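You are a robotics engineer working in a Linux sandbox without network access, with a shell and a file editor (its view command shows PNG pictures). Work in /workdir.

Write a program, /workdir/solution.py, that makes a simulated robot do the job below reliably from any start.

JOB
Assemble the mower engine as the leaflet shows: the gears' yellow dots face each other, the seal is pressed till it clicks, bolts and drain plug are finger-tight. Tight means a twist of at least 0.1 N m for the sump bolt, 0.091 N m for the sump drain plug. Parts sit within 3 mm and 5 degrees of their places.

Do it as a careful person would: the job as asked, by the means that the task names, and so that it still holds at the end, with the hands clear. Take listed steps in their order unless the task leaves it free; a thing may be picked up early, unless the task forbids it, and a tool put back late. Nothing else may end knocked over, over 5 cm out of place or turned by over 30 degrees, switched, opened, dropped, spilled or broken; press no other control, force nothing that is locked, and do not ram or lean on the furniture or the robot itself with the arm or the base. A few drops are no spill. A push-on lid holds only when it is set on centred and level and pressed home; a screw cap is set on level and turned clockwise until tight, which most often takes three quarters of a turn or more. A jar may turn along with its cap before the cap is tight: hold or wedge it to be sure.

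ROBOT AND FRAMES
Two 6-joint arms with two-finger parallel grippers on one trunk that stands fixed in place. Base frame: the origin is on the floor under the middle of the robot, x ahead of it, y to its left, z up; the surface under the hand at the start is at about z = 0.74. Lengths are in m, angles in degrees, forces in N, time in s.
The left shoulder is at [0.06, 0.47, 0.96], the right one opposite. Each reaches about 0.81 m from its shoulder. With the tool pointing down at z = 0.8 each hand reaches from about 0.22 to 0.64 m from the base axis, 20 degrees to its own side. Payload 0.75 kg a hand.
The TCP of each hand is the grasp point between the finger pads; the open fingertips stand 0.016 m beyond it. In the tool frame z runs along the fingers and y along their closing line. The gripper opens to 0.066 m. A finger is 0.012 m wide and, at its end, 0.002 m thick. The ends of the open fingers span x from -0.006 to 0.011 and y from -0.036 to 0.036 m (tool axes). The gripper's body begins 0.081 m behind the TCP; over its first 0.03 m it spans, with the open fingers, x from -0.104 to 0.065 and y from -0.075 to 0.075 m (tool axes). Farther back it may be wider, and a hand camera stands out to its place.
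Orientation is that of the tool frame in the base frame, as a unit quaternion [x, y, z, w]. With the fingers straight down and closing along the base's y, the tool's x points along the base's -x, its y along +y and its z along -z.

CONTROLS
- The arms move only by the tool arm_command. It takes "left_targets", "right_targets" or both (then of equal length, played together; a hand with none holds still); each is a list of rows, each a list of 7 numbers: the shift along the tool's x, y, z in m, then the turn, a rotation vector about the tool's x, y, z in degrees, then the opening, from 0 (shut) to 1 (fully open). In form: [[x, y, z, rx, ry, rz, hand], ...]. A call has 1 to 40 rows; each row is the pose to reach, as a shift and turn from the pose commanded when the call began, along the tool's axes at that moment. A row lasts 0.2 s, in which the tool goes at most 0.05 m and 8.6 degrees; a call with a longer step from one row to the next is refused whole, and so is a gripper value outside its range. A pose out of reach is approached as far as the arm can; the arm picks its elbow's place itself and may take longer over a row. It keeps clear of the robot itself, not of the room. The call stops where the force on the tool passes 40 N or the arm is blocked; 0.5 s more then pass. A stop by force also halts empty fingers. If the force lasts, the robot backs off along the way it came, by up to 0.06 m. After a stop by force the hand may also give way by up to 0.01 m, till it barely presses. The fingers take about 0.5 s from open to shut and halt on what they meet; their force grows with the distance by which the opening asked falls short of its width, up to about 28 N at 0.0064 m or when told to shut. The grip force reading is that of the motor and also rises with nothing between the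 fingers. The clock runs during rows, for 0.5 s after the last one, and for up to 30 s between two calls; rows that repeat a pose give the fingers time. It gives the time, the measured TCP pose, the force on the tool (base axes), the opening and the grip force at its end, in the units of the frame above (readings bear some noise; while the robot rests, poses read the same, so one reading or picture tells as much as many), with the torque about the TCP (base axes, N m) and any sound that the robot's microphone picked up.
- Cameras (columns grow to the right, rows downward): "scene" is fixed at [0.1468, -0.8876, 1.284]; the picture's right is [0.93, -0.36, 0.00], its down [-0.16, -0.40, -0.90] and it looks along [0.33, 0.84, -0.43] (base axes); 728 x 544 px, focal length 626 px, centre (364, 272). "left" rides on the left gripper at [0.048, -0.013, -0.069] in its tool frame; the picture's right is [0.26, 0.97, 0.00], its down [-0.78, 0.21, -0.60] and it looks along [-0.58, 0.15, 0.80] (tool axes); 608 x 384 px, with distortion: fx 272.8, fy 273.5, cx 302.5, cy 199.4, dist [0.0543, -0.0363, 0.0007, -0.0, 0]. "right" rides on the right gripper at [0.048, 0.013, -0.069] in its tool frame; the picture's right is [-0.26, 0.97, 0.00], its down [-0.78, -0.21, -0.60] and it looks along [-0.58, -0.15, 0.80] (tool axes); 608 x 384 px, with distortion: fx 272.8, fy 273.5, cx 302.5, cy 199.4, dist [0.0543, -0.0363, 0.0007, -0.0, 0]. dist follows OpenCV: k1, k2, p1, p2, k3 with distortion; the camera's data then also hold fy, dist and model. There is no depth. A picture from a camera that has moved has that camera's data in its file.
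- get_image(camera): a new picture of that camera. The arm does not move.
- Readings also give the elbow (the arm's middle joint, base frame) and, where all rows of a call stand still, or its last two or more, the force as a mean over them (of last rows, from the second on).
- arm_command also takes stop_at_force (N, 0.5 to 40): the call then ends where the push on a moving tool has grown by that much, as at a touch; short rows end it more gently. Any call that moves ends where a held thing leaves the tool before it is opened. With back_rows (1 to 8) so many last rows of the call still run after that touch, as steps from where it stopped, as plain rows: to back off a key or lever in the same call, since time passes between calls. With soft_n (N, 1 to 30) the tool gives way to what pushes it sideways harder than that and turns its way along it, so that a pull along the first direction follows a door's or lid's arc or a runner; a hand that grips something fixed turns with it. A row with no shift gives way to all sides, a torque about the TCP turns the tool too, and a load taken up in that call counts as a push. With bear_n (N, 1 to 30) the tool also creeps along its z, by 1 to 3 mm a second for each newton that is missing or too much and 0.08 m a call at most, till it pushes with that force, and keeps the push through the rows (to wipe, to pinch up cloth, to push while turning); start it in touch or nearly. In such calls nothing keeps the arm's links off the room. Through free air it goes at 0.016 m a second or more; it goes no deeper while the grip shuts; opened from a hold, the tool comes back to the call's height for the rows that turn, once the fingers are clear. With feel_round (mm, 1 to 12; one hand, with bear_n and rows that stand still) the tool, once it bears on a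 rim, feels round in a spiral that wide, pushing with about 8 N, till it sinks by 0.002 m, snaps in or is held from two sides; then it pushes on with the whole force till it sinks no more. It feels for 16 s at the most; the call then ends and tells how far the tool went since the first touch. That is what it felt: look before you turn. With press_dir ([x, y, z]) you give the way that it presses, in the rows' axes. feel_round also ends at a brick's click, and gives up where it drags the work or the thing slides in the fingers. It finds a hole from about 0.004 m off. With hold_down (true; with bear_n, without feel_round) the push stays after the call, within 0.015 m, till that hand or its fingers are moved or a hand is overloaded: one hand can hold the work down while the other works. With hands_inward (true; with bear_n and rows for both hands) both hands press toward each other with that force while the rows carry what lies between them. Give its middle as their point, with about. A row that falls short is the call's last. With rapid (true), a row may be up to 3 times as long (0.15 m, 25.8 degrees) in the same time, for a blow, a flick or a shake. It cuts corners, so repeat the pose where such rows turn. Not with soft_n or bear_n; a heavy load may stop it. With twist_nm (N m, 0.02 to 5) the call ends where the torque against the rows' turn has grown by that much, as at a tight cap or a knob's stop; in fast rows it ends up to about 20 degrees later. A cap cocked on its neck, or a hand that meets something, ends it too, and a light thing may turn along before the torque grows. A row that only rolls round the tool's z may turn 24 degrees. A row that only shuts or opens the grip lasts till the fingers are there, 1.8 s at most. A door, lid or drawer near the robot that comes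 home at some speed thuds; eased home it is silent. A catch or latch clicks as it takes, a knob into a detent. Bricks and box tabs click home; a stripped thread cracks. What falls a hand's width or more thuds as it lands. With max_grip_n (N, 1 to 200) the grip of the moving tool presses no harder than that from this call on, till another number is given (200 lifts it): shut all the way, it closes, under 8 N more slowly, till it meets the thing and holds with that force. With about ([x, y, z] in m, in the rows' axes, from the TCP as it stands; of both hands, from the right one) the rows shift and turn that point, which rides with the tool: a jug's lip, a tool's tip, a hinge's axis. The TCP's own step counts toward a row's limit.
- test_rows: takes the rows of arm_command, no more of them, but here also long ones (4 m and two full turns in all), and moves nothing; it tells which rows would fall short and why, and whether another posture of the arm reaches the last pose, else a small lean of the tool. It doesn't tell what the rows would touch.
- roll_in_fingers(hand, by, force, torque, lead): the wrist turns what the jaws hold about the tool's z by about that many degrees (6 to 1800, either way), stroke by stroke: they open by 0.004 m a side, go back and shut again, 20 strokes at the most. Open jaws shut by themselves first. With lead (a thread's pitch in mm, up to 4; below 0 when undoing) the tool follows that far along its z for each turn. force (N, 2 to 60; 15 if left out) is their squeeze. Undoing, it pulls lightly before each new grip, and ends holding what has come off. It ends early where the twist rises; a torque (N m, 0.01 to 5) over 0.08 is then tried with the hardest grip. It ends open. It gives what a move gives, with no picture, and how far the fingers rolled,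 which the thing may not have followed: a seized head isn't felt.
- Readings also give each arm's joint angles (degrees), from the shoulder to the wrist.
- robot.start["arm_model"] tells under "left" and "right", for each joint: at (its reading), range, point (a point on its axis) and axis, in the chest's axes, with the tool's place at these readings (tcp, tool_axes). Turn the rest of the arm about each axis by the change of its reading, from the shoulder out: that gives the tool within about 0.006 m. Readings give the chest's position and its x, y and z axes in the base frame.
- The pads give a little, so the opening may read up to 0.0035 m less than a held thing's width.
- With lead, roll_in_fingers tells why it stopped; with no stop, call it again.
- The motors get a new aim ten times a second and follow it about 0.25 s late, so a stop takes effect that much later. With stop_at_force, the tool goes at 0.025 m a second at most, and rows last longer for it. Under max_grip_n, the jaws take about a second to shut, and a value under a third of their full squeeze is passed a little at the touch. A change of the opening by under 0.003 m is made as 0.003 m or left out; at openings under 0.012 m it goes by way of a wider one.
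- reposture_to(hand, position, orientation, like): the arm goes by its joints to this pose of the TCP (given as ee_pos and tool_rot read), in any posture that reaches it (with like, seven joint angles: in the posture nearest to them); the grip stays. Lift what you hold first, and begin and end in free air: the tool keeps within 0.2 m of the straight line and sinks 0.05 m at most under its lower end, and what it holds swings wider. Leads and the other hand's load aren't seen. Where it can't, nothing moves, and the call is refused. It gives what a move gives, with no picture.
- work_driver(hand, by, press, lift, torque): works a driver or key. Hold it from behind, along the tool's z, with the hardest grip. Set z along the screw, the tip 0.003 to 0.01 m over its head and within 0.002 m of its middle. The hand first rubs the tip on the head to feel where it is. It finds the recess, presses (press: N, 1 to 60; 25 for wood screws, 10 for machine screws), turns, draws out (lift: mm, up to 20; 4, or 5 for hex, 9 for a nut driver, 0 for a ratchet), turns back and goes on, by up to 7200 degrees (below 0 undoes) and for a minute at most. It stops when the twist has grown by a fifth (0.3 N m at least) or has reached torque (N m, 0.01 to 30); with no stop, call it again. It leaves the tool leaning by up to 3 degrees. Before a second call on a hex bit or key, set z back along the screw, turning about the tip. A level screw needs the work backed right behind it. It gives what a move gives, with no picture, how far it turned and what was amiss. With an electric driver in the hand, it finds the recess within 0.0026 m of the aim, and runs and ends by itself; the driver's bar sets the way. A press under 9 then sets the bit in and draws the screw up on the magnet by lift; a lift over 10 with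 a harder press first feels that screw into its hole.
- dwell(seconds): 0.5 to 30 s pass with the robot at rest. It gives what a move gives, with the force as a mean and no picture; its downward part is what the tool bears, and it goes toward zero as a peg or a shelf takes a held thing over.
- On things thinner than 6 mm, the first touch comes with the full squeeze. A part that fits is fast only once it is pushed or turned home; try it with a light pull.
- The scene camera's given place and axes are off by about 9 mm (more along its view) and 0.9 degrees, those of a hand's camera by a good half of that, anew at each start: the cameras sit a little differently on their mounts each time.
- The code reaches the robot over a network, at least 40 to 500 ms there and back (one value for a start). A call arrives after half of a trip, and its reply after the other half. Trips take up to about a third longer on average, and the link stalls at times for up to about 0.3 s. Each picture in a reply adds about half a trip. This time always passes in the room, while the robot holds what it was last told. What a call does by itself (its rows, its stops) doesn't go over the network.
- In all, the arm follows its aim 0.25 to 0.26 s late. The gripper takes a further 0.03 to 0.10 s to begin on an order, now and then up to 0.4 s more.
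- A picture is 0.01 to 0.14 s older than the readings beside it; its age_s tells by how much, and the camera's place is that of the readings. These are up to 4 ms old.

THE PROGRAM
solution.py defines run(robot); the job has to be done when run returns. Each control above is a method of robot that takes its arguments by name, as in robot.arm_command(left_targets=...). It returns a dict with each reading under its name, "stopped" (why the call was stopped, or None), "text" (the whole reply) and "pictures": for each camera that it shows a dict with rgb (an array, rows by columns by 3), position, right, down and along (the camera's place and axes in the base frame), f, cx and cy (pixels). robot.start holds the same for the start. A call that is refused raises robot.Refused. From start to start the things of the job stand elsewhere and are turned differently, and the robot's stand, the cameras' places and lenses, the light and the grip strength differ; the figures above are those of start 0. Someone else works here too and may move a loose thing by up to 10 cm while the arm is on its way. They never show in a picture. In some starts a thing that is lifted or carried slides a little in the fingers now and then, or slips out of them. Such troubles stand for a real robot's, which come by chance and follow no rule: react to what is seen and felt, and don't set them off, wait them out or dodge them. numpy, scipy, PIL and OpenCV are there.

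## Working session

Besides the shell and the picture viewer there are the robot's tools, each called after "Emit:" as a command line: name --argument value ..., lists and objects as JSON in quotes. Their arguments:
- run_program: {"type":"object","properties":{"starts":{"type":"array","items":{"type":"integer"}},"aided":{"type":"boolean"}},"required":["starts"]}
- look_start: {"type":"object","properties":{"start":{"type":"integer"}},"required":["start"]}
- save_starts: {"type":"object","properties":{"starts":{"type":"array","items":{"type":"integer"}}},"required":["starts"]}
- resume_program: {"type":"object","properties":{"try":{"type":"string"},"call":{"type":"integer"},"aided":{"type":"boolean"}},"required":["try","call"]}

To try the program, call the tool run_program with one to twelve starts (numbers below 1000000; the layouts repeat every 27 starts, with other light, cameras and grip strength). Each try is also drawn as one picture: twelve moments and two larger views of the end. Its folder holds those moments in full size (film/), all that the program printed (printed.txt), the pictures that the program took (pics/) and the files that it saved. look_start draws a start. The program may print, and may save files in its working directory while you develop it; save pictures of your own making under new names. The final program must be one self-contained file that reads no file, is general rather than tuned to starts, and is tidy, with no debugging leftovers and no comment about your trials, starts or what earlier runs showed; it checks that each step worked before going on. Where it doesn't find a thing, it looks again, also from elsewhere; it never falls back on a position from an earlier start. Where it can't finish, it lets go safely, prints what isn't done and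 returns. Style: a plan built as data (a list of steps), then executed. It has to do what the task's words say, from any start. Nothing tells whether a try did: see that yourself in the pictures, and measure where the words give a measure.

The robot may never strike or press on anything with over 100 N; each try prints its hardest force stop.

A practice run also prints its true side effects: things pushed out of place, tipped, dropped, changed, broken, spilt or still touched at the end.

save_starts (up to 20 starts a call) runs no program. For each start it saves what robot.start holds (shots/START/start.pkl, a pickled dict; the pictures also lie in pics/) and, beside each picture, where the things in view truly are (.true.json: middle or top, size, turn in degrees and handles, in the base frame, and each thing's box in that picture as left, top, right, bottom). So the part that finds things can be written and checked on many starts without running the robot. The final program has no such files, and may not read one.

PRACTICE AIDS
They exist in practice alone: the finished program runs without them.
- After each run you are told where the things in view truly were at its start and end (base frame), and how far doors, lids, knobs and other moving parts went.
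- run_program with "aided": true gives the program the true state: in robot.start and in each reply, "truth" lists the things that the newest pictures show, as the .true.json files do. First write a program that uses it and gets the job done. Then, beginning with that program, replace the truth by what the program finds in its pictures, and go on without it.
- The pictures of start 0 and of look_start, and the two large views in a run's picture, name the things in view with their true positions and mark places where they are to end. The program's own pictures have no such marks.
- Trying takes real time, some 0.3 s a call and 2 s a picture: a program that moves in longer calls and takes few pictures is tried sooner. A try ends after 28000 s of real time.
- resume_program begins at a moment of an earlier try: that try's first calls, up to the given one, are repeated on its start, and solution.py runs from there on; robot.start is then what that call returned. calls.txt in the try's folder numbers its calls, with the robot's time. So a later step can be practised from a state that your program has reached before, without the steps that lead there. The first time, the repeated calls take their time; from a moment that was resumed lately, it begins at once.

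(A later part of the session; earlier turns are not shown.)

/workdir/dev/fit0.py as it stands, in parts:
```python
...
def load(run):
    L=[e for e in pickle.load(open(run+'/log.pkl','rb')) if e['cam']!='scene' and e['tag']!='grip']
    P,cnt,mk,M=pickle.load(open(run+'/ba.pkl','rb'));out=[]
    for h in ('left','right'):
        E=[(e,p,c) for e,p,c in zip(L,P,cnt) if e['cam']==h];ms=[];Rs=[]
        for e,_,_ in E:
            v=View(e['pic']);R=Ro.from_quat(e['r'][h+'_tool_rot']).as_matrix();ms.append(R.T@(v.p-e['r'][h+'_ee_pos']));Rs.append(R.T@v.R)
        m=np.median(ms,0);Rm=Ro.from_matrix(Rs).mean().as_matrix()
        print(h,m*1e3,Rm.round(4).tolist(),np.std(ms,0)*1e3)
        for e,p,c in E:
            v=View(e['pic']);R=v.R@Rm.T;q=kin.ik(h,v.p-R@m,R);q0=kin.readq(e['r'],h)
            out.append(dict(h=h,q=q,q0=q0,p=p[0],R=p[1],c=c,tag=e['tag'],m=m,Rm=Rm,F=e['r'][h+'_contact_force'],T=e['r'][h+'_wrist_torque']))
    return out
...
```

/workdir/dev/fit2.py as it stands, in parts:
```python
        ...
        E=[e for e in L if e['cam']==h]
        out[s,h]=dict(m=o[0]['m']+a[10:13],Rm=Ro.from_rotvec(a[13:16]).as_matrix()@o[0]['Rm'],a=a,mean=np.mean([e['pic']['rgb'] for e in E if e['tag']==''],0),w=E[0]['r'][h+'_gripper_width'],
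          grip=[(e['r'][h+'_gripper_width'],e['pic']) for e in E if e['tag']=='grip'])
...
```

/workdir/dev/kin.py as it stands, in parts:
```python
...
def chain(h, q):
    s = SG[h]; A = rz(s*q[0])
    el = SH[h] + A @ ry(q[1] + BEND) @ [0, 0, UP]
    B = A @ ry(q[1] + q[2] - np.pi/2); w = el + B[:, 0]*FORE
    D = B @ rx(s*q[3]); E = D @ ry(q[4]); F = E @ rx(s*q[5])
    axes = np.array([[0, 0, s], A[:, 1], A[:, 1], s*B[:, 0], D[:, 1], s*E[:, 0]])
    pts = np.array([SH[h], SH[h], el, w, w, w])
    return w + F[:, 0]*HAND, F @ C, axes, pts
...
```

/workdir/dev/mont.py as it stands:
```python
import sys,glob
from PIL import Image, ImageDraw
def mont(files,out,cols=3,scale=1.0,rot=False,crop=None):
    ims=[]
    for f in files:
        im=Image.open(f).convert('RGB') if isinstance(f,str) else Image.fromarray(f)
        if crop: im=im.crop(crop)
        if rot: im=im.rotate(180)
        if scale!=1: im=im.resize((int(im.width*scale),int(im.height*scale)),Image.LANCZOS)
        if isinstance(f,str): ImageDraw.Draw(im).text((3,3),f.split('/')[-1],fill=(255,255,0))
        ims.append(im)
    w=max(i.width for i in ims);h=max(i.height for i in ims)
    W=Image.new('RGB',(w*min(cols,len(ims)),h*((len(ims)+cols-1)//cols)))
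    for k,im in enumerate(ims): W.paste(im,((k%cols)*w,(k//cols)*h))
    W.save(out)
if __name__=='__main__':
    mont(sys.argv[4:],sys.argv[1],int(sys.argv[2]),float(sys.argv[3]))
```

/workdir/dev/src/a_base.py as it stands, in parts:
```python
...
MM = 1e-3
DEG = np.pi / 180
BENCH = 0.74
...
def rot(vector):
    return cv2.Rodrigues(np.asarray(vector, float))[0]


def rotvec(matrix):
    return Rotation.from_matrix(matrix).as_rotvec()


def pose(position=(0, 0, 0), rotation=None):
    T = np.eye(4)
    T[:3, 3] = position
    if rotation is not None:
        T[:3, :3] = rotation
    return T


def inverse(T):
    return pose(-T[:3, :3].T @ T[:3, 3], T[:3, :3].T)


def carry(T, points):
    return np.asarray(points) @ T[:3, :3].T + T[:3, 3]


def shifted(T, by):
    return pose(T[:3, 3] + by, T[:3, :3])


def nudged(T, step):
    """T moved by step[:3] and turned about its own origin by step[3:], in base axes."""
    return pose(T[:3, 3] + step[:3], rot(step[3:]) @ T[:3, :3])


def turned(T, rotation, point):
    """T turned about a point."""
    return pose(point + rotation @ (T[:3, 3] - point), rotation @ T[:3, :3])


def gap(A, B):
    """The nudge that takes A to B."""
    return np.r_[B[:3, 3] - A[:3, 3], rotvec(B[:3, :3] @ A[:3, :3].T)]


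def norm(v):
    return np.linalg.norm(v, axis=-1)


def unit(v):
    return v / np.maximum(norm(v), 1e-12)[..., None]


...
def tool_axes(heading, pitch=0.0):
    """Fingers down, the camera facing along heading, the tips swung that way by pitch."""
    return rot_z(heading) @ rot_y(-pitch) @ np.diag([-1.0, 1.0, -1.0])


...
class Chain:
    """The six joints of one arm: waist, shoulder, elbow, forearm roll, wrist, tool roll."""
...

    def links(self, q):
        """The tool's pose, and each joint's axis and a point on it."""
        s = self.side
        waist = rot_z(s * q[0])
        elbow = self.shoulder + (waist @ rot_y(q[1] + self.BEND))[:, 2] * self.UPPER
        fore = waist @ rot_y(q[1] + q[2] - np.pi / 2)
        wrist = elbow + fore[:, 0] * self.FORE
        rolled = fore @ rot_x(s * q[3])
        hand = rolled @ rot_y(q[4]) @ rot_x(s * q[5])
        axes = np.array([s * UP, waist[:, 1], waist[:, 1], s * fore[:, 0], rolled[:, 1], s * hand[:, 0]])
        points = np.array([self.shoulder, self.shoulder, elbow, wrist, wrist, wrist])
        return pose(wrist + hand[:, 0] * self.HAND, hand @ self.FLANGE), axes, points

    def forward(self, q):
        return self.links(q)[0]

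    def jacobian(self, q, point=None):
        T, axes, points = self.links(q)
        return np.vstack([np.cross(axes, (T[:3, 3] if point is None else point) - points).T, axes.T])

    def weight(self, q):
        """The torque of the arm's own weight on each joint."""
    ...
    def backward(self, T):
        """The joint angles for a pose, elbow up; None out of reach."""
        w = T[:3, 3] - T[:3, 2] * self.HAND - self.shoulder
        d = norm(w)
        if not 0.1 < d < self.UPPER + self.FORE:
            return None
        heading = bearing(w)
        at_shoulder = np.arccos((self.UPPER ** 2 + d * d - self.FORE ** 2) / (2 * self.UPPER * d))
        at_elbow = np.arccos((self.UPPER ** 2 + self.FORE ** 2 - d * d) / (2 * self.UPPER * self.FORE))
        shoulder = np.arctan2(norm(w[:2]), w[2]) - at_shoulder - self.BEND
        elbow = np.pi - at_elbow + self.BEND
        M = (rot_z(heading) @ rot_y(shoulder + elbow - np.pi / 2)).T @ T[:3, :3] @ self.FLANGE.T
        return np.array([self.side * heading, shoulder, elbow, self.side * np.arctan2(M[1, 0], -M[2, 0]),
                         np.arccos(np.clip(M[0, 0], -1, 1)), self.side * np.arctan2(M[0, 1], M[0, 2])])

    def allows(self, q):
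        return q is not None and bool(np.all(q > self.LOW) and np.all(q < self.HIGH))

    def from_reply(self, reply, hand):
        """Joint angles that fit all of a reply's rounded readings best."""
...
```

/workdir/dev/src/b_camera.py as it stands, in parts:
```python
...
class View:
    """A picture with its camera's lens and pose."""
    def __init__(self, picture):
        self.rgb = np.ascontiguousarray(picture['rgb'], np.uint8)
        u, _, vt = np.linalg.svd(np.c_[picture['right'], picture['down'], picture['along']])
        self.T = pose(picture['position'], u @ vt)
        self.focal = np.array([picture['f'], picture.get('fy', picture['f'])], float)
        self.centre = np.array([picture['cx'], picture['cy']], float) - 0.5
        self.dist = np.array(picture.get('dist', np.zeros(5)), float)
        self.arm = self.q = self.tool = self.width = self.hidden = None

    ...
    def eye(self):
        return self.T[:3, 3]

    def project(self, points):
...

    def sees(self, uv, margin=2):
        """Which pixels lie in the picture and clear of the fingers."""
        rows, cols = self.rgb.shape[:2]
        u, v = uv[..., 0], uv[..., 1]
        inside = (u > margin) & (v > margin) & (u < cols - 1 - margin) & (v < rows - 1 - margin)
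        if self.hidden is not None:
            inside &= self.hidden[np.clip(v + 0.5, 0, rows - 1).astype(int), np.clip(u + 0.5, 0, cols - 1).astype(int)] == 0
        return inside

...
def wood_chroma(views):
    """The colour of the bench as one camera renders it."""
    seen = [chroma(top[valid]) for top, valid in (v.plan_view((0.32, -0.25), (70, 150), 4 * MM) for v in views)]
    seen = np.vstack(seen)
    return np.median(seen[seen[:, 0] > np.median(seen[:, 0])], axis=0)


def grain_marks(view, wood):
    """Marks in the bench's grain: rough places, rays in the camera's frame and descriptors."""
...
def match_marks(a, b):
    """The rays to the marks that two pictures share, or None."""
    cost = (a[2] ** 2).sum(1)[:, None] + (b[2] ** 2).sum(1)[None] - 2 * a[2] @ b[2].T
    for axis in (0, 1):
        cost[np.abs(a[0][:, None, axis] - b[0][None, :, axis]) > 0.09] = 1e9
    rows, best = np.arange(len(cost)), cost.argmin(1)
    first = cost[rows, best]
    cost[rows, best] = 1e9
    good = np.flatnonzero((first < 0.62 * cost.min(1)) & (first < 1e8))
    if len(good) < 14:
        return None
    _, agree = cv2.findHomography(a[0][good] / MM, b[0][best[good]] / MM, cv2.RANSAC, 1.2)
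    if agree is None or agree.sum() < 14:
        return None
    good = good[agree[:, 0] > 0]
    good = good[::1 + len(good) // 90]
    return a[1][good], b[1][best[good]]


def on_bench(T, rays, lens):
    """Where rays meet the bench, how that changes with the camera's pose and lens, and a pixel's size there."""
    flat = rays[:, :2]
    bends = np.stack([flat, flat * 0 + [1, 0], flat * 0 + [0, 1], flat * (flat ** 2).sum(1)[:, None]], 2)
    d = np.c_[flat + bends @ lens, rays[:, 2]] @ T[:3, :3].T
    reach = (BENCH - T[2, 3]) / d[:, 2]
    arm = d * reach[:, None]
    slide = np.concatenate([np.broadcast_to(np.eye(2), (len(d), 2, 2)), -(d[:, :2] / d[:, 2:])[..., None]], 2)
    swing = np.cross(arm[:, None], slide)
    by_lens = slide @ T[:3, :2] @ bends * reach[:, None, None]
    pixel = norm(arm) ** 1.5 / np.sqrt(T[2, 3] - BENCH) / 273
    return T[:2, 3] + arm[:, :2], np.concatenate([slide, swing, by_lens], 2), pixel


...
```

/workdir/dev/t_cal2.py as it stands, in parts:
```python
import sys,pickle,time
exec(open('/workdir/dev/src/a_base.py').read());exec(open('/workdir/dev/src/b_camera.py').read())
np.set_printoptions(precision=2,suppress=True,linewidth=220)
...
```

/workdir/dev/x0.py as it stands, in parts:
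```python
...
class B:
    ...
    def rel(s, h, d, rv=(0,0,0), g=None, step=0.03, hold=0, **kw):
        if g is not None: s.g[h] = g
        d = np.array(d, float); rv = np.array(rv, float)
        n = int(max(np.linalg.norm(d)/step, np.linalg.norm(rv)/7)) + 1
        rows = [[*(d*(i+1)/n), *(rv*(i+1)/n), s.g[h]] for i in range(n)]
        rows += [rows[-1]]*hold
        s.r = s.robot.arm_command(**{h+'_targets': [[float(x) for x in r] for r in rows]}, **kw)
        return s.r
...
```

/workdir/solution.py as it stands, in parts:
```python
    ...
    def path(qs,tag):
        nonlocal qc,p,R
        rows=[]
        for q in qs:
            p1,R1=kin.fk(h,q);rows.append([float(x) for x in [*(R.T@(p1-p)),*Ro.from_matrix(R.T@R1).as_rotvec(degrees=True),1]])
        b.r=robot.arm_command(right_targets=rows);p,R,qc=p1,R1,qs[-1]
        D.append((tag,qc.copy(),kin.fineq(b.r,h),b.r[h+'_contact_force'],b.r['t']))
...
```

View /workdir/v/a.png

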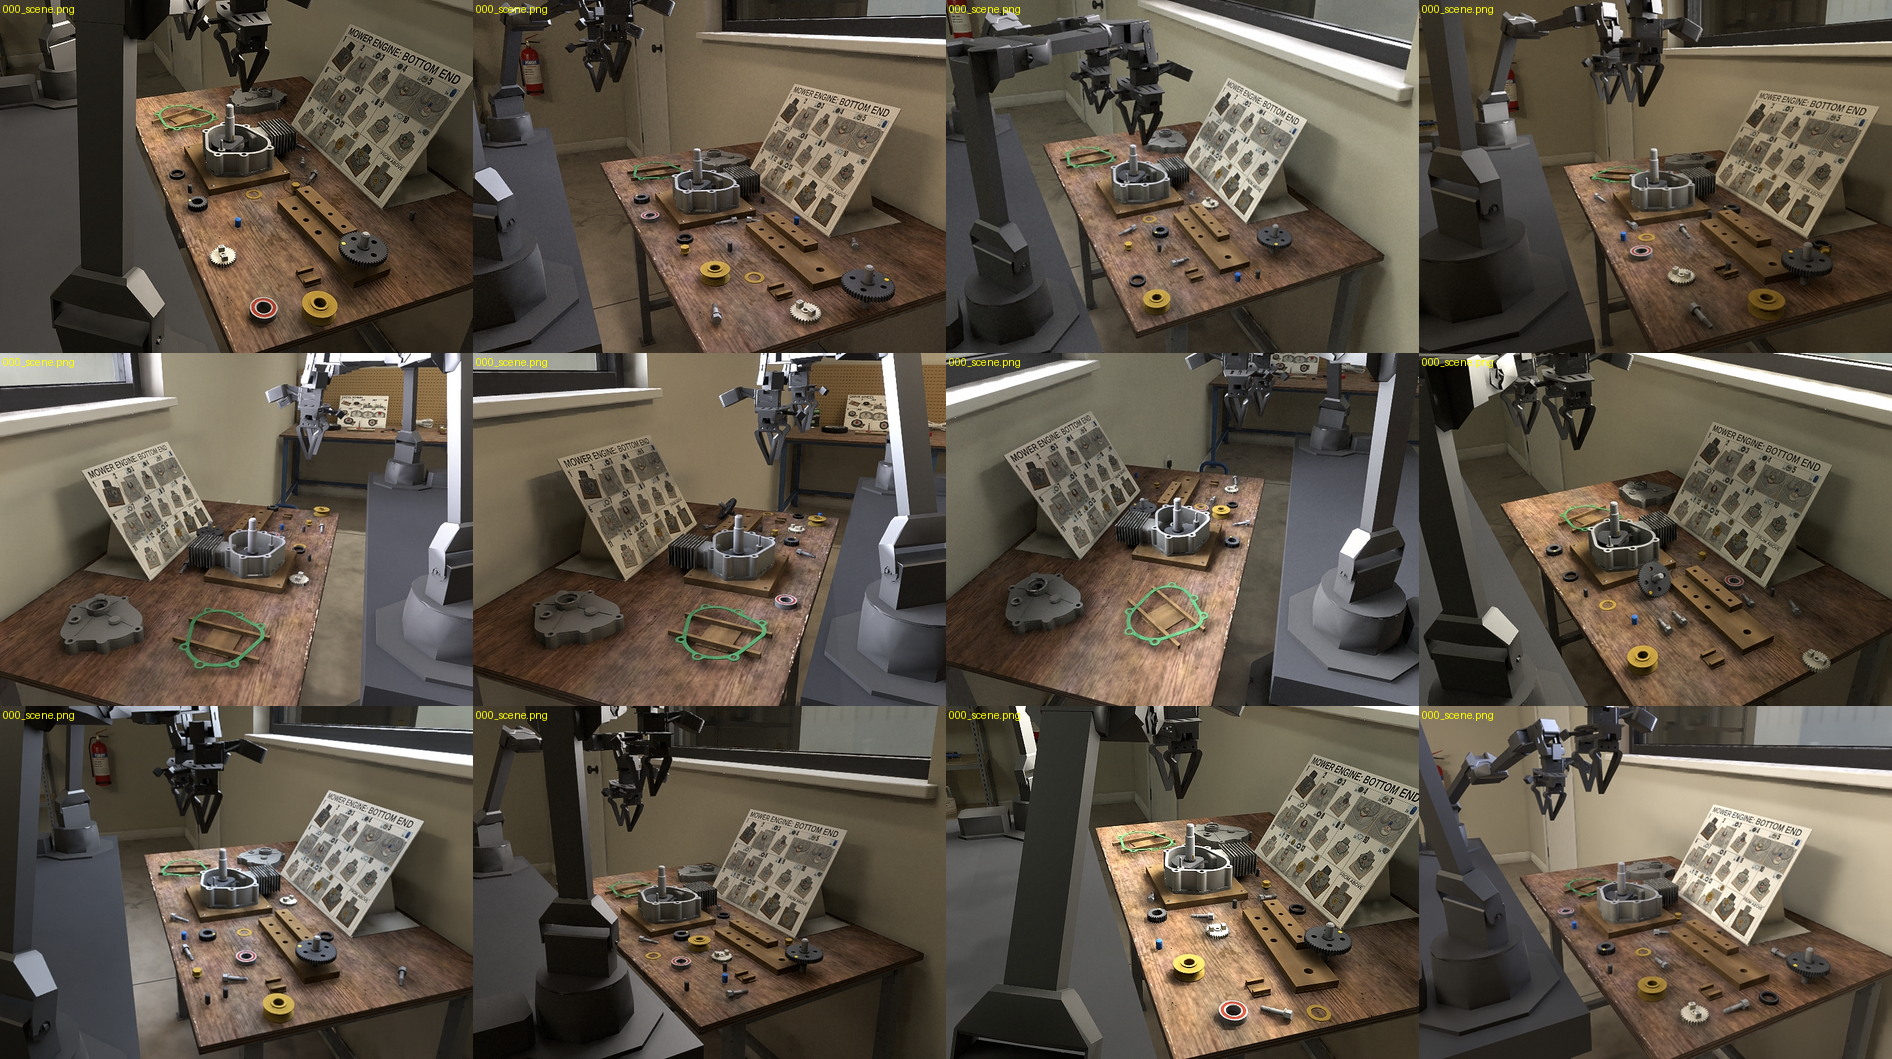

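```bash
cd /workdir; python - <<'E'
import re
s=open('dev/src/b_camera.py').read()
s=s.replace("""        self.focal = np.array([picture['f'], picture.get('fy', picture['f'])], float)
        self.centre = np.array([picture['cx'], picture['cy']], float) - 0.5
""","""        self.focal = np.array([picture['f'], picture.get('fy', picture['f'])], float) * 1.0027
        self.centre = np.array([picture['cx'] - 0.5, picture['cy']], float)
""")
a=s.index('def on_bench'); 
s=s[:a]+'''def on_bench(T, rays):
    """Where rays meet the bench, how that changes with the camera's pose, and a pixel's size there."""
    d = rays @ T[:3, :3].T
    arm = d * ((BENCH - T[2, 3]) / d[:, 2:])
    slide = np.concatenate([np.broadcast_to(np.eye(2), (len(d), 2, 2)), -(d[:, :2] / d[:, 2:])[..., None]], 2)
    pixel = norm(arm) ** 1.5 / np.sqrt(T[2, 3] - BENCH) / 273
    return T[:2, 3] + arm[:, :2], np.concatenate([slide, np.cross(arm[:, None], slide)], 2), pixel


def shared_marks(views):
    """For each two pictures that overlap, the rays to the marks that they share."""
    wood = {arm: wood_chroma([v for v in views if v.arm is arm]) for arm in {v.arm for v in views}}
    marks = [grain_marks(v, wood[v.arm]) for v in views]
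    pairs = {}
    for (i, a), (j, b) in itertools.combinations(enumerate(marks), 2):
        if a and b and norm(np.median(a[0], 0) - np.median(b[0], 0)) < 0.27:
            pairs[i, j] = match_marks(a, b)
    return {pair: rays for pair, rays in pairs.items() if rays}


def calibrate(arms, views):
    """Fits the arms' errors so that the marks in the bench's grain fall together in all pictures.

    Returns the median of what the arms' models leave unexplained in the cameras' places.
    """
    pairs = shared_marks(views)
    count, each = len(views), len(Arm.SPREAD)
    spread = np.tile(Arm.SPREAD, len(arms))
    size = 6 * count + len(spread)
    for loose in (30, 30, 20, 10, 5, 3, 2, 1, 1, 1, 1):
        H, g, left = np.zeros((size, size)), np.zeros(size), []
        for (i, j), (rays_i, rays_j) in pairs.items():
            (Xi, Ji, si), (Xj, Jj, sj) = on_bench(views[i].T, rays_i), on_bench(views[j].T, rays_j)
            miss, noise = Xi - Xj, 0.4 * np.hypot(si, sj)
            for J, s, k, sign in ((Ji, si, i, 1), (Jj, sj, j, -1)):
                J[:, :, 2] -= sign * miss * (s * s / (si * si + sj * sj) / (views[k].eye[2] - BENCH))[:, None]
            w = 1 / np.hypot(noise, norm(miss) / (1.2 * loose))
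            J = (np.concatenate([Ji, -Jj], 2) * w[:, None, None]).reshape(-1, 12)
            at = np.r_[6 * i + np.arange(6), 6 * j + np.arange(6)]
            H[np.ix_(at, at)] += J.T @ J
            g[at] += J.T @ (miss * w[:, None]).ravel()
        for i, v in enumerate(views):
            model = v.arm.camera_pose(v.q)
            slope = np.array([gap(model, v.arm.camera_pose(v.q, v.arm.errors + 1e-4 * e)) for e in np.eye(each)]).T * 1e4
            miss, noise = gap(model, v.T), loose * np.repeat([0.2 * MM, 0.04 * DEG], 3)
            w = 1 / noise / np.sqrt(1 + ((miss / noise) ** 2).sum() / 20)
            J = np.c_[np.eye(6), -slope] * w[:, None]
            at = np.r_[6 * i + np.arange(6), 6 * count + each * arms.index(v.arm) + np.arange(each)]
            H[np.ix_(at, at)] += J.T @ J
            g[at] += J.T @ (miss * w)
            left.append(norm(miss[:3]))
        H[6 * count:, 6 * count:] += np.diag(spread ** -2)
        g[6 * count:] += np.concatenate([arm.errors for arm in arms]) / spread ** 2
        step = -np.linalg.solve(H, g)
        for i, v in enumerate(views):
            v.T = nudged(v.T, step[6 * i:6 * i + 6])
        for arm, change in zip(arms, step[6 * count:].reshape(len(arms), -1)):
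            arm.errors = arm.errors + change
    for v in views:
        v.tool = v.arm.tool_pose(v.q)
    return np.median(left)
'''
open('dev/src/b_camera.py','w').write(s)
s=open('dev/src/a_base.py').read()
s=s.replace('''    def links(self, q):
        """The tool's pose, and each joint's axis and a point on it."""''','''    def links(self, q, longer=(0.0, 0.0)):
        """The tool's pose, and each joint's axis and a point on it."""''')
s=s.replace("[:, 2] * self.UPPER\n","[:, 2] * (self.UPPER + longer[0])\n").replace("fore[:, 0] * self.FORE\n","fore[:, 0] * (self.FORE + longer[1])\n")
open('dev/src/a_base.py','w').write(s)
E
cat > dev/src/c_arm.py <<'E'


# ---------------------------------------------------------------------------- arms

OPEN = 66 * MM
FINGER = np.array([(9.0, 0, 15.2), (-0.3, 0, 14.9), (-1.7, 0, 13.2), (8.8, 2.1, 14.2), (-1.2, 2.1, 13.6),
                   (-22.8, 5.9, -45.5), (20, 5, -40), (20.6, 27.7, -44.4), (-14, 24, -45),
                   (-26, 8, -60), (14, 8, -60), (15, 30, -60), (-18, 30, -60)]) * MM


def finger_corners(width):
    """The corners of the two fingers in the tool's frame."""
    return [(FINGER + [0, width / 2, 0]) * [1, side, 1] for side in (1, -1)]


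class Arm:
    """One arm with its camera. Its poses are true ones, by way of the calibrated errors."""

    # joint zeros, camera's place and turn, give under weight, base's place and lean, link lengths
    SPREAD = np.r_[np.array([0.7, 0.7, 0.7, 4, 3, 2]) * DEG, [5 * MM] * 3, np.array([0.5, 0.5, 0.1]) * DEG,
                   np.array([0.1, 0.15, 0.1]) * DEG, [2 * MM] * 3, [0.3 * DEG] * 2, [1 * MM] * 2]
    PLAY = np.array([0.19, 0.7, 0.33, 0.2, 0.22, 0.15]) * DEG
    GIVE = np.array([0, 0.2, 0.15, 0.15, 0.15, 0]) * DEG

    def __init__(self, robot, hand):
        self.robot, self.hand = robot, hand
        self.side = -1 if hand == 'left' else 1
        self.chain = Chain(self.side, np.array([0.06, -0.47 * self.side, 0.96]))
        self.errors = np.zeros(len(self.SPREAD))
        self.read(robot.start)
        self.mount = inverse(self.chain.forward(self.q)) @ View(robot.start['pictures'][hand]).T
        self.aim, self.sure, self.opening = self.q.copy(), False, OPEN

    def read(self, reply):
        self.q = self.chain.from_reply(reply, self.hand)
        self.width = reply[self.hand + '_gripper_width']
        self.force = np.array(reply[self.hand + '_contact_force'])
        return reply

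    def tool_pose(self, q, errors=None):
        e = self.errors if errors is None else errors
        bent = q + e[:6] + np.r_[0, e[12:14], 0, e[14], 0] * self.chain.weight(q)
        T = turned(self.chain.links(bent, e[20:22])[0], rot([e[18], e[19], 0]), self.chain.shoulder)
        return shifted(T, e[15:18])

    def camera_pose(self, q, errors=None):
        e = self.errors if errors is None else errors
        return self.tool_pose(q, e) @ nudged(self.mount, e[6:12])

    @property
    def tool(self):
        return self.tool_pose(self.q)

    def joints_for(self, T):
        """The readings at which the tool truly has this pose; None out of reach."""
        q = self.chain.backward(T)
        if q is None:
            return None
        q = q - self.errors[:6]
        for _ in range(3):
            q = q + np.linalg.solve(self.chain.jacobian(q + self.errors[:6]), gap(self.tool_pose(q), T))
        return q if self.chain.allows(q) else None

    def sag(self, q):
        return -self.GIVE * self.chain.weight(q)

    def send(self, aims, openings=None, **options):
        """Plays joint aims as rows; says whether all of them ran."""
        openings = [self.opening] * len(aims) if openings is None else openings
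        for first in range(0, len(aims), 40):
            back = inverse(self.chain.forward(self.aim))
            steps = [back @ self.chain.forward(q) for q in aims[first:first + 40]]
            rows = [[*map(float, T[:3, 3]), *map(float, rotvec(T[:3, :3]) / DEG), float(np.clip(w / OPEN, 0, 1))]
                    for T, w in zip(steps, openings[first:])]
            self.reply = self.read(self.robot.arm_command(**{self.hand + '_targets': rows}, **options))
            self.aim, self.opening = aims[first:first + 40][-1], openings[first:first + 40][-1]
            if self.reply['stopped'] or 'out of reach' in self.reply['text']:
                self.aim, self.sure = self.q + self.sag(self.q), False
                return False
        return True

    def resume(self):
        """In free air, makes the commanded pose known again."""
        if not self.sure:
            self.aim = self.q + self.sag(self.q)
            T = self.chain.forward(self.aim)
            try:
                self.read(self.robot.reposture_to(hand=self.hand, position=T[:3, 3].tolist(),
                                                  orientation=Rotation.from_matrix(T[:3, :3]).as_quat().tolist()))
                self.sure = True
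            except self.robot.Refused:
                pass

    def swing(self, q, pace=1.0):
        """Goes by the joints to these readings."""
        start, goal = self.aim, q + self.sag(q)
        way = [self.chain.forward(start + (goal - start) * t) for t in np.linspace(0, 1, 9)]
        step = max(max(norm(g[:3]) / 0.045, norm(g[3:]) / (8 * DEG)) for g in map(gap, way, way[1:]))
        count = int(8 * step * 1.5 / pace) + 2
        ease = [t * t * (3 - 2 * t) for t in np.arange(1, count + 1) / count]
        return self.send([start + (goal - start) * t for t in ease + [1]])

    def look(self):
        view = View(self.robot.get_image(camera=self.hand)['pictures'][self.hand])
        seen = self.chain.backward(view.T @ inverse(self.mount))
        if seen is not None and np.abs(seen - self.q).max() > 0.06 * DEG:
            self.q = seen
        view.arm, view.q, view.width = self, self.q.copy(), self.width
        view.tool, view.T = self.tool, self.camera_pose(self.q)
        view.hide([carry(view.tool, corners) for corners in finger_corners(self.width)])
        return view
E
python - <<'E'
s=open('/workdir/dev/src/b_camera.py').read()
s=s.replace('''    def sees(self''','''    def hide(self, bodies, margin=3):
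        """Marks the pixels that these convex bodies, given by their corners, cover."""
        self.hidden = np.zeros(self.rgb.shape[:2], np.uint8)
        for corners in bodies:
            between = corners[:, None, None] + (corners[None] - corners[:, None])[:, :, None] * np.linspace(0, 1, 7)[:, None]
            ahead = between[(between - self.eye) @ self.T[:3, 2] > 0.01]
            cv2.fillConvexPoly(self.hidden, cv2.convexHull(np.round(self.project(ahead)).astype(np.int32)), 1)
        self.hidden = cv2.dilate(self.hidden, np.ones((2 * margin + 1,) * 2, np.uint8))

    def sees(self''')
open('/workdir/dev/src/b_camera.py','w').write(s)
E
cat > /workdir/dev/lib.py <<'E'
"""dev loader: execs the src parts into this module"""
import glob as _g, os as _os, sys, pickle, time
for _f in sorted(_g.glob('/workdir/dev/src/*.py')):
    exec(compile(open(_f).read(), _f, 'exec'))
np.set_printoptions(precision=2, suppress=True, linewidth=220)
sys.path.insert(0, '/workdir/dev')
from mont import mont
class FakeRobot:
    def __init__(s, start): s.start = start
E
cd /workdir; cat > /tmp/t.py <<'E'
import sys;sys.path.insert(0,'/workdir/dev')
from lib import *
st=0
L=pickle.load(open(f'/workdir/runs/008_start{st}/log.pkl','rb'))
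S=pickle.load(open(f'/workdir/shots/{st}/start.pkl','rb'))
R=FakeRobot(S);A={h:Arm(R,h) for h in ('left','right')}
def mk(e):
    a=A[e['cam']];a.read(e['r']);R.get_image=lambda camera:{'pictures':{camera:e['pic']}};return a.look()
V=[mk(e) for e in L if e['tag']=='' and e['cam']!='scene'][::3]
t=time.time();print(calibrate(list(A.values()),V),time.time()-t)
for a in A.values(): print(a.errors[:6]/DEG,a.errors[6:9]/MM,a.errors[9:15]/DEG,a.errors[15:18]/MM,a.errors[18:20]/DEG,a.errors[20:]/MM)
out=[]
for i in (3,88,90,91,95,181,182,183):
    v=mk(L[i]);im=(255*(v.rgb/255)**.6).astype(np.uint8);c,_=cv2.findContours(v.hidden,cv2.RETR_LIST,cv2.CHAIN_APPROX_NONE);cv2.drawContours(im,c,-1,(0,255,0),1);out.append(im)
mont(out,'/workdir/v/a.png',3)
for a in A.values():
    q=a.chain.backward(pose([.48,-.15*a.side,.86],tool_axes(.65*a.side,5*DEG)));print(q/DEG,a.chain.weight(q))
E
OMP_NUM_THREADS=1 python /tmp/t.py
```

```text
0.00014431673805614275 9.032880306243896
[-0.59 -0.18  0.16  3.56 -2.28  1.96] [-2.72 -3.44 -0.34] [ 0.45 -0.31 -0.    0.   -0.06 -0.  ] [-0.27  1.02 -2.24] [-0.07 -0.02] [ 0.1  -0.28]
[-1.17  0.04 -0.18  1.63  0.84  1.75] [-2.86  2.38  0.01] [ 0.21 -0.68  0.    0.    0.03 -0.  ] [ 0.27 -1.02 -1.32] [ 0.13 -0.04] [-0.08  0.05]
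[37.31 37.19 73.05 -0.01 64.76  0.07] [ 0.    6.7   2.88  0.    0.12 -0.  ]
[37.31 37.19 73.05 -0.01 64.76  0.07] [ 0.    6.7   2.88  0.    0.12 -0.  ]
```

View /workdir/v/a.png

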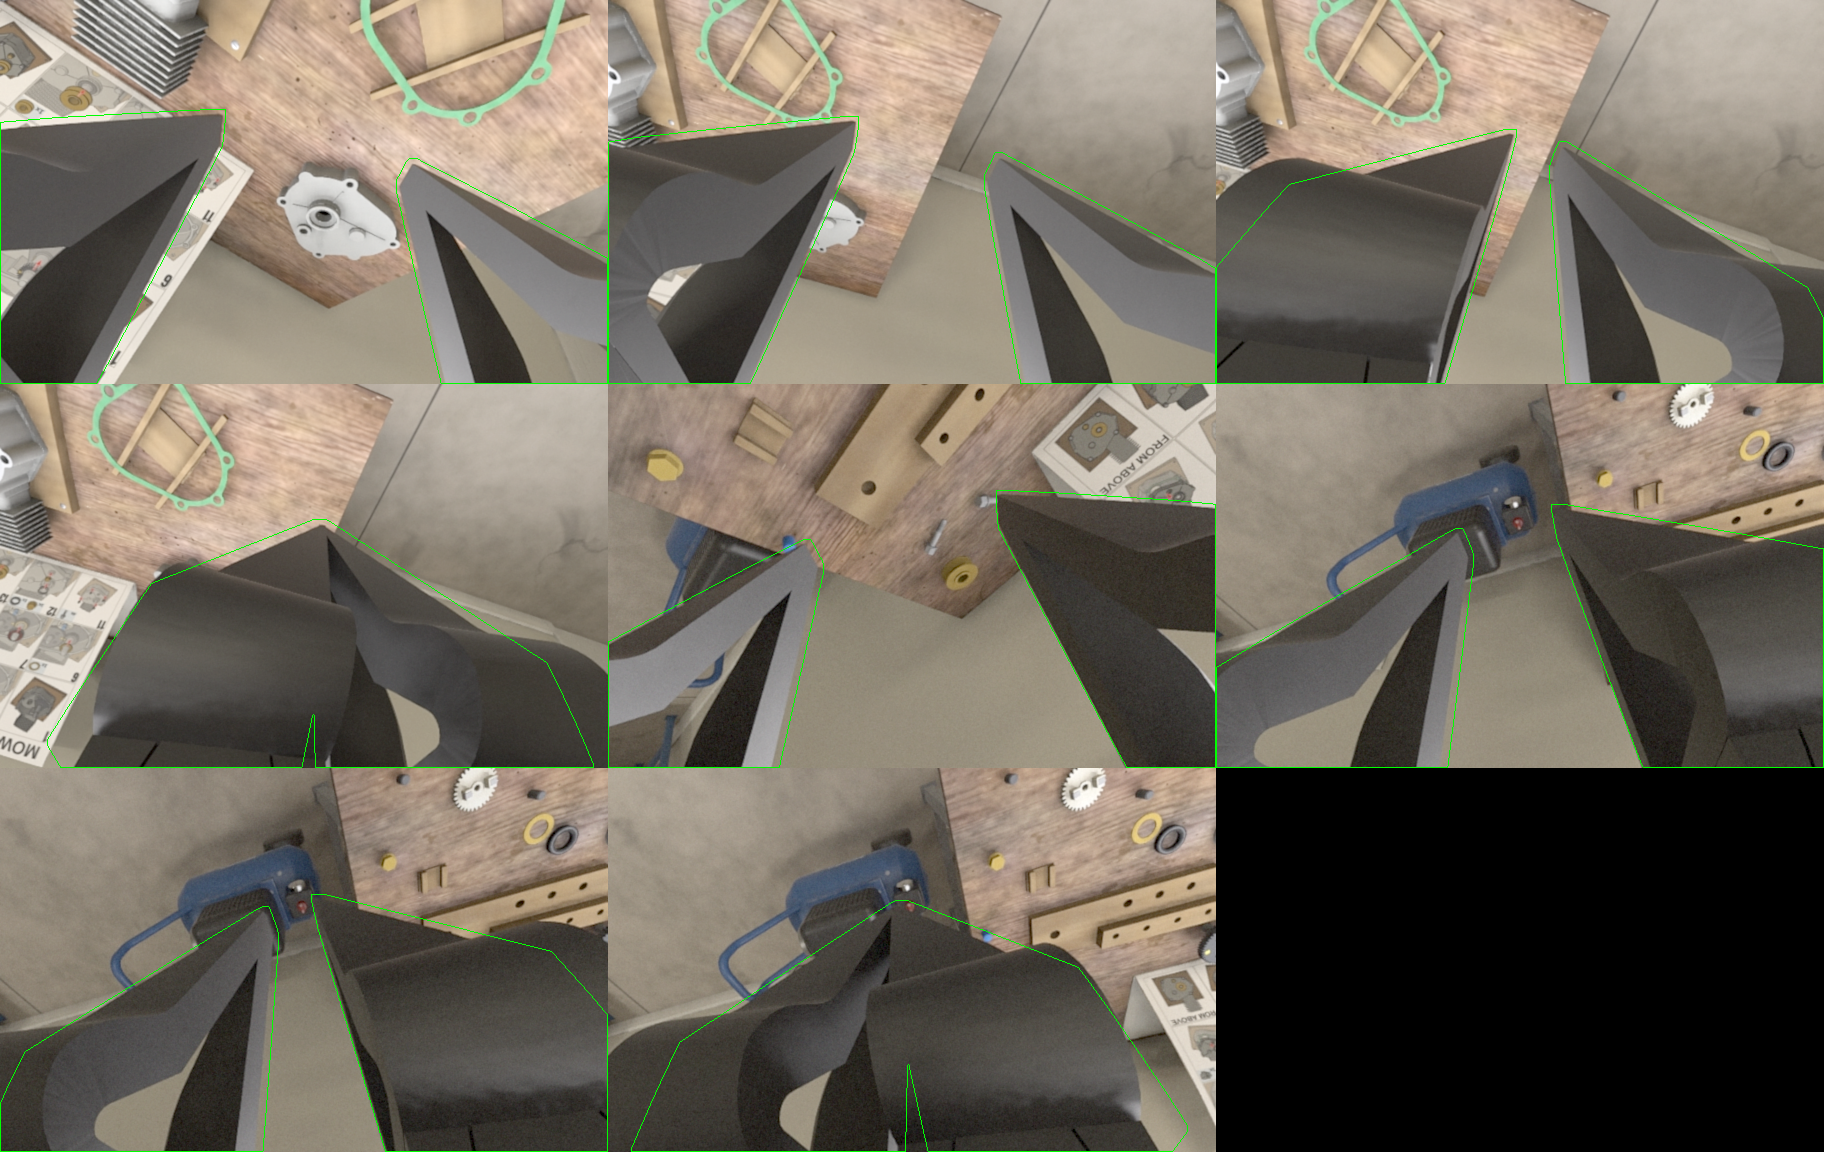

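```bash
cd /workdir; sed -i 's/GIVE = np.array(\[0, 0.2, 0.15, 0.15, 0.15, 0\])/GIVE = np.array([0, 0.195, 0.11, 0.5, 0.5, 0])/' dev/src/c_arm.py
cat > dev/pick_survey.py <<'E'
import sys;sys.path.insert(0,'/workdir/dev')
from lib import *
S=pickle.load(open(f'/workdir/shots/0/start.pkl','rb'));R=FakeRobot(S);a=Arm(R,'right')
rng=np.random.default_rng(0)
G=np.array([(x,y,BENCH) for x in np.arange(.24,.79,.03) for y in np.arange(-.66,.1,.03)])
body=np.array([(x,y,z) for x in(-.104,.065) for y in (-.075,.075) for z in(-.081,-.12)]+[(0,y,.016) for y in(-.036,.036)]+[(.09,0,-.06)])
v=View(S['pictures']['right']);v.T=a.camera_pose(a.q);v.hide([carry(a.tool,c) for c in finger_corners(OPEN)])
C=[]
while len(C)<5000:
    p=np.round([rng.uniform(.3,.6),rng.uniform(-.62,.0),rng.uniform(.93,1.0)],2)
    h,pi=rng.integers(-18,18)*10,rng.integers(-7,5)*5
    T=pose(p,tool_axes(h*DEG,pi*DEG));q=a.chain.backward(T)
    if q is None or not a.chain.allows(q) or q[2]<40*DEG or abs(q[3])>50*DEG or abs(q[5])>150*DEG or q[4]<25*DEG or q[4]>112*DEG: continue
    b=carry(T,body)
    if (b[:,0]>.57+.45*(b[:,2]-.74)).any() or b[:,2].min()<.905: continue
    v.T=a.camera_pose(q);d=G-v.eye;el=-d[:,2]/norm(d)
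    see=v.sees(v.project(G),25)*np.clip((el-.6)/.25,0,1)*np.clip(.3/norm(d),0,1)**2
    if see.sum()<35: continue
    m=v.T;J=np.array([gap(m,a.camera_pose(q,1e-4*e)) for e in np.eye(22)]).T*1e4/np.repeat([.25*MM,.05*DEG],3)[:,None]
    # gauge: xy shift and yaw of the map
    Jg=np.array([[1,0,0,0,0,0],[0,1,0,0,0,0],[-m[1,3],m[0,3],0,0,0,1]]).T/np.repeat([.25*MM,.05*DEG],3)[:,None]
    J=np.c_[J,Jg]
    C.append((p,h,pi,q,see,J.T@J,see[:,None]*unit(d)[:,:2]))
W=[]
for p,h,pi in (((.45,-.05,.85),45,10),((.45,-.05,.85),-45,0),((.45,-.05,.9),135,0),((.3,-.3,.76),30,0),((.68,-.35,.76),10,25),((.4,-.55,.76),80,0)):
    q=a.chain.backward(pose(p,tool_axes(h*DEG,pi*DEG)));m=a.tool_pose(q)
    J=np.array([gap(m,a.tool_pose(q,1e-4*e)) for e in np.eye(22)]).T*1e4
    Jg=np.array([[1,0,0,0,0,0],[0,1,0,0,0,0],[-m[1,3],m[0,3],0,0,0,1]]).T
    W.append(np.c_[J,Jg][:3])
W=np.vstack(W);P0=np.diag(np.r_[Arm.SPREAD,.01,.01,.02]**-2)
see=np.array([c[4] for c in C]);HH=np.array([c[5] for c in C]);dirs=np.array([c[6] for c in C])
def score(I,show=False):
    c=see[I].sum(0);e=np.sqrt(np.trace(W@np.linalg.solve(P0+HH[I].sum(0),W.T))/6)/MM
    cov=np.exp(-c*1.0).mean(); bias=(norm(dirs[I].sum(0))/(c+.3)).mean()
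    if show:print(e,cov,bias,c.min());print(np.round(c.reshape(19,-1)[::-2,::-1],1))
    return cov*4+e*.5+bias*.6
I=list(rng.choice(len(C),17));s=score(I)
for it in range(60000):
    K=list(I);K[rng.integers(len(K))]=rng.integers(len(C));t=score(K)
    if t<s+0.002*(1-it/50000)*rng.exponential():I,s=K,t
score(I,True)
# tour
cost=lambda o:sum(np.abs((C[i][3]-C[j][3])*[2,2,2,1,1,.7]).max() for i,j in zip(o,o[1:]))
for it in range(20000):
    i,j=sorted(rng.integers(0,len(I)+1,2));K=I[:i]+I[i:j][::-1]+I[j:]
    if cost(K)<cost(I):I=K
for i in I:print((*map(float,C[i][0]),int(C[i][1]),int(C[i][2])),',  #',C[i][3]/DEG)
E
OMP_NUM_THREADS=1 OPENBLAS_NUM_THREADS=1 python dev/pick_survey.py
```

```text
0.4453299352659233 0.08868883261417851 0.2260412094875986 0.4047537563736967
[[0.4 0.5 0.8 0.6 0.7 0.9 1.  1.2 1.3 1.4 1.3 1.8 1.4 1.  0.8 1.  1.2 1.  1.2 1.  1.  1.1 1.1 1.1 1.  1. ]
 [0.7 0.9 1.2 1.6 1.8 2.  2.3 2.5 2.6 2.8 2.7 2.8 2.3 2.4 1.9 2.1 2.3 3.  2.5 2.5 2.1 2.1 2.2 2.1 2.1 2. ]
 [1.6 2.  2.3 2.1 2.3 2.5 2.8 3.  3.2 3.3 2.5 3.3 3.4 4.  3.3 4.  3.8 3.8 3.4 3.4 3.4 3.  2.6 2.5 2.4 1.6]
 [1.4 1.8 2.5 3.4 3.8 4.  3.5 3.6 2.7 3.6 2.6 3.5 3.4 3.7 4.5 4.2 3.5 3.  2.8 3.5 4.4 4.3 2.9 2.8 2.7 1.8]
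 [1.7 2.7 4.3 4.  4.3 3.8 2.9 3.  4.6 4.7 3.3 3.3 2.8 3.  3.1 3.1 3.3 2.6 2.8 3.5 3.6 4.  3.9 3.  2.1 2. ]
 [1.8 3.4 4.4 3.3 3.9 4.  5.  5.1 5.2 5.3 4.4 3.4 3.4 3.3 3.2 4.9 4.6 2.6 3.3 2.6 2.7 5.7 5.5 5.3 3.7 3.3]
 [2.7 3.2 3.4 3.5 4.2 5.  5.4 4.4 4.7 4.8 3.8 3.6 3.  4.1 4.3 4.6 4.8 5.4 4.3 3.9 4.7 5.3 5.3 3.7 4.4 3.6]
 [2.5 2.6 2.7 2.7 2.7 2.7 3.6 2.7 2.9 2.9 2.3 3.2 2.8 1.9 3.5 3.7 3.6 4.  4.8 4.4 4.4 3.4 2.8 2.3 2.6 2.5]
 [1.7 2.2 1.7 1.8 1.8 1.7 1.7 2.7 2.8 2.8 2.7 2.7 2.7 2.  3.2 3.8 3.8 3.7 3.3 3.  3.2 3.  3.  2.  2.5 1.6]
 [0.9 1.4 1.6 2.3 1.5 1.6 1.6 2.3 2.5 2.5 2.3 2.1 2.  1.9 2.6 3.5 3.3 3.2 3.  2.7 2.  1.9 2.8 2.7 2.2 1. ]]
(0.31, -0.48, 0.97, -160, -35) ,  # [-19.06 -36.71 146.75  30.36  45.65 124.12]
(0.32, -0.29, 0.93, -60, -35) ,  # [ 14.29   2.97 119.91  35.57  71.68  58.38]
(0.58, -0.6, 0.99, -170, -35) ,  # [-20.21  16.73  88.03  23.43  46.52 137.9 ]
(0.56, -0.34, 1.0, -60, -15) ,  # [  9.21  38.87  44.04  14.33 102.14  71.61]
(0.37, -0.0, 0.94, -80, -20) ,  # [ 51.37  34.42  64.38  16.02  68.46 127.13]
(0.31, -0.17, 0.95, 10, -25) ,  # [43.37 22.46 83.68 13.49 95.01 32.03]
(0.57, -0.18, 0.99, 60, 20) ,  # [ 25.88  37.23  49.89  11.39  76.38 -35.2 ]
(0.6, -0.55, 0.99, 90, -15) ,  # [ -3.    41.29  41.61 -15.07  96.08 -94.74]
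(0.6, -0.46, 0.99, 130, -15) ,  # [   5.59   31.83   58.24  -12.47   81.53 -123.48]
(0.51, -0.61, 0.98, 110, -15) ,  # [ -11.94   17.42   83.22  -13.37   71.76 -118.59]
(0.32, -0.59, 0.93, 30, -35) ,  # [ -9.91   9.1  111.6  -21.61  87.72 -33.51]
(0.31, -0.49, 0.94, 90, -35) ,  # [ 20.72  -8.54 131.22 -33.88  74.24 -54.88]
(0.58, -0.3, 0.97, -180, -35) ,  # [  22.75   18.86   88.78  -19.67   41.21 -145.99]
(0.57, -0.11, 0.95, -180, -35) ,  # [  42.31   39.58   57.97  -27.05   58.12 -128.2 ]
(0.59, -0.16, 0.99, 170, -35) ,  # [  38.33   37.98   53.15  -27.84   66.58 -125.52]
(0.5, -0.01, 0.95, -180, -35) ,  # [  54.72   48.15   42.21  -29.82   70.34 -119.91]
(0.43, -0.03, 0.97, 170, -35) ,  # [  60.78   36.99   58.74  -34.22   74.36 -102.66]
```

```bash
cd /workdir; df -h . | tail -1; head -5 runs/006_start0/calls.txt | cut -c1-200; cat runs/006_start0/pics/002_left.json; du -sh runs/008_start0/pics; rm -f dev/fing.pkl; ls dev/src
```

```text
/dev/vda        252G  2.3G   79G   3% /
1 2.4 s arm_command
2 2.5 s get_image
3 4.4 s arm_command
4 4.7 s get_image
5 6.0 s arm_command
{"position": [0.3894, 0.1723, 1.05], "right": [0.2613, 0.9626, -0.071], "down": [0.6327, -0.1153, 0.7658], "along": [0.729, -0.245, -0.6391], "f": 272.8, "cx": 302.5, "cy": 199.4, "fy": 273.5, "dist": [0.0543, -0.0363, 0.0007, -0.0, 0], "model": "radial", "age_s": 0.031}63M	runs/008_start0/pics
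a_base.py
b_camera.py
c_arm.py
```

```bash
cd /workdir; cat > dev/src/d_survey.py <<'E'


# ---------------------------------------------------------------------------- survey

# Where the right hand looks from (x, y, z, heading, pitch); the left one mirrors it.
SURVEY = [(0.31, -0.48, 0.97, -160, -35), (0.58, -0.60, 0.99, -170, -35), (0.56, -0.34, 1.00, -60, -15),
          (0.37, 0.00, 0.94, -80, -20), (0.32, -0.29, 0.93, -60, -35), (0.31, -0.17, 0.95, 10, -25),
          (0.57, -0.18, 0.99, 60, 20), (0.60, -0.55, 0.99, 90, -15), (0.60, -0.46, 0.99, 130, -15),
          (0.51, -0.61, 0.98, 110, -15), (0.32, -0.59, 0.93, 30, -35), (0.31, -0.49, 0.94, 90, -35),
          (0.58, -0.30, 0.97, 180, -35), (0.57, -0.11, 0.95, 180, -35), (0.59, -0.16, 0.99, 170, -35),
          (0.50, -0.01, 0.95, 180, -35), (0.43, -0.03, 0.97, 170, -35)]
PARK = (0.33, -0.52, 1.03, 0, 0)


def station(arm, x, y, z, heading, pitch):
    return arm.chain.backward(pose([x, y * arm.side, z], tool_axes(heading * arm.side * DEG, pitch * DEG)))


def survey(arms):
    """Pictures of the whole bench from both hands."""
    for arm in arms:
        arm.resume()
        arm.swing(station(arm, *PARK))
    views = []
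    for arm in arms:
        for place in SURVEY:
            arm.swing(station(arm, *place))
            views.append(arm.look())
        arm.swing(station(arm, *PARK))
    return views
E
cat >> dev/lib.py <<'E'
def dump_views(views, arms, name, **more):
    out = []
    for v in views:
        d = dict(v.__dict__); d['arm'] = v.arm.hand; out.append({k: x for k, x in d.items() if not k.startswith('_')})
    pickle.dump(dict(views=out, arms={a.hand: dict(errors=a.errors, mount=a.mount, **({'tip': a.tip} if hasattr(a,'tip') else {})) for a in arms}, **more), open(name, 'wb'))
def load_views(name):
    D = pickle.load(open(name, 'rb'))
    R = FakeRobot(pickle.load(open('/workdir/shots/0/start.pkl', 'rb')))
    A = {h: Arm(R, h) for h in ('left', 'right')}
    for h, a in A.items(): a.__dict__.update(D['arms'][h])
    V = []
    for d in D['views']:
        v = View.__new__(View); v.__dict__.update(d); v.arm = A[d['arm']]; V.append(v)
    return A, V, D
E
cat > solution.py <<'E'
import sys; sys.path.insert(0,'/workdir/dev')
import os; os.environ['OMP_NUM_THREADS']='1'
from lib import *
class Spy:
    def __init__(s, robot): s.r=robot; s.truth=[]
    def __getattr__(s, k):
        f=getattr(s.r,k)
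        if k in('start','Refused'): return f
        def g(**kw):
            out=f(**kw)
            if k=='get_image': s.truth.append(out.get('truth'))
            elif out['stopped'] or 'out of reach' in out['text']: print(k,out['stopped'],out['text'][-200:])
            return out
        return g
def run(robot):
    robot=Spy(robot)
    arms=[Arm(robot,h) for h in ('left','right')]
    V=survey(arms)
    dump_views(V,arms,'survey.pkl',truth=robot.truth,truth0=robot.start.get('truth'),scene=robot.start['pictures']['scene'])
E
```

```text
(no output)
```

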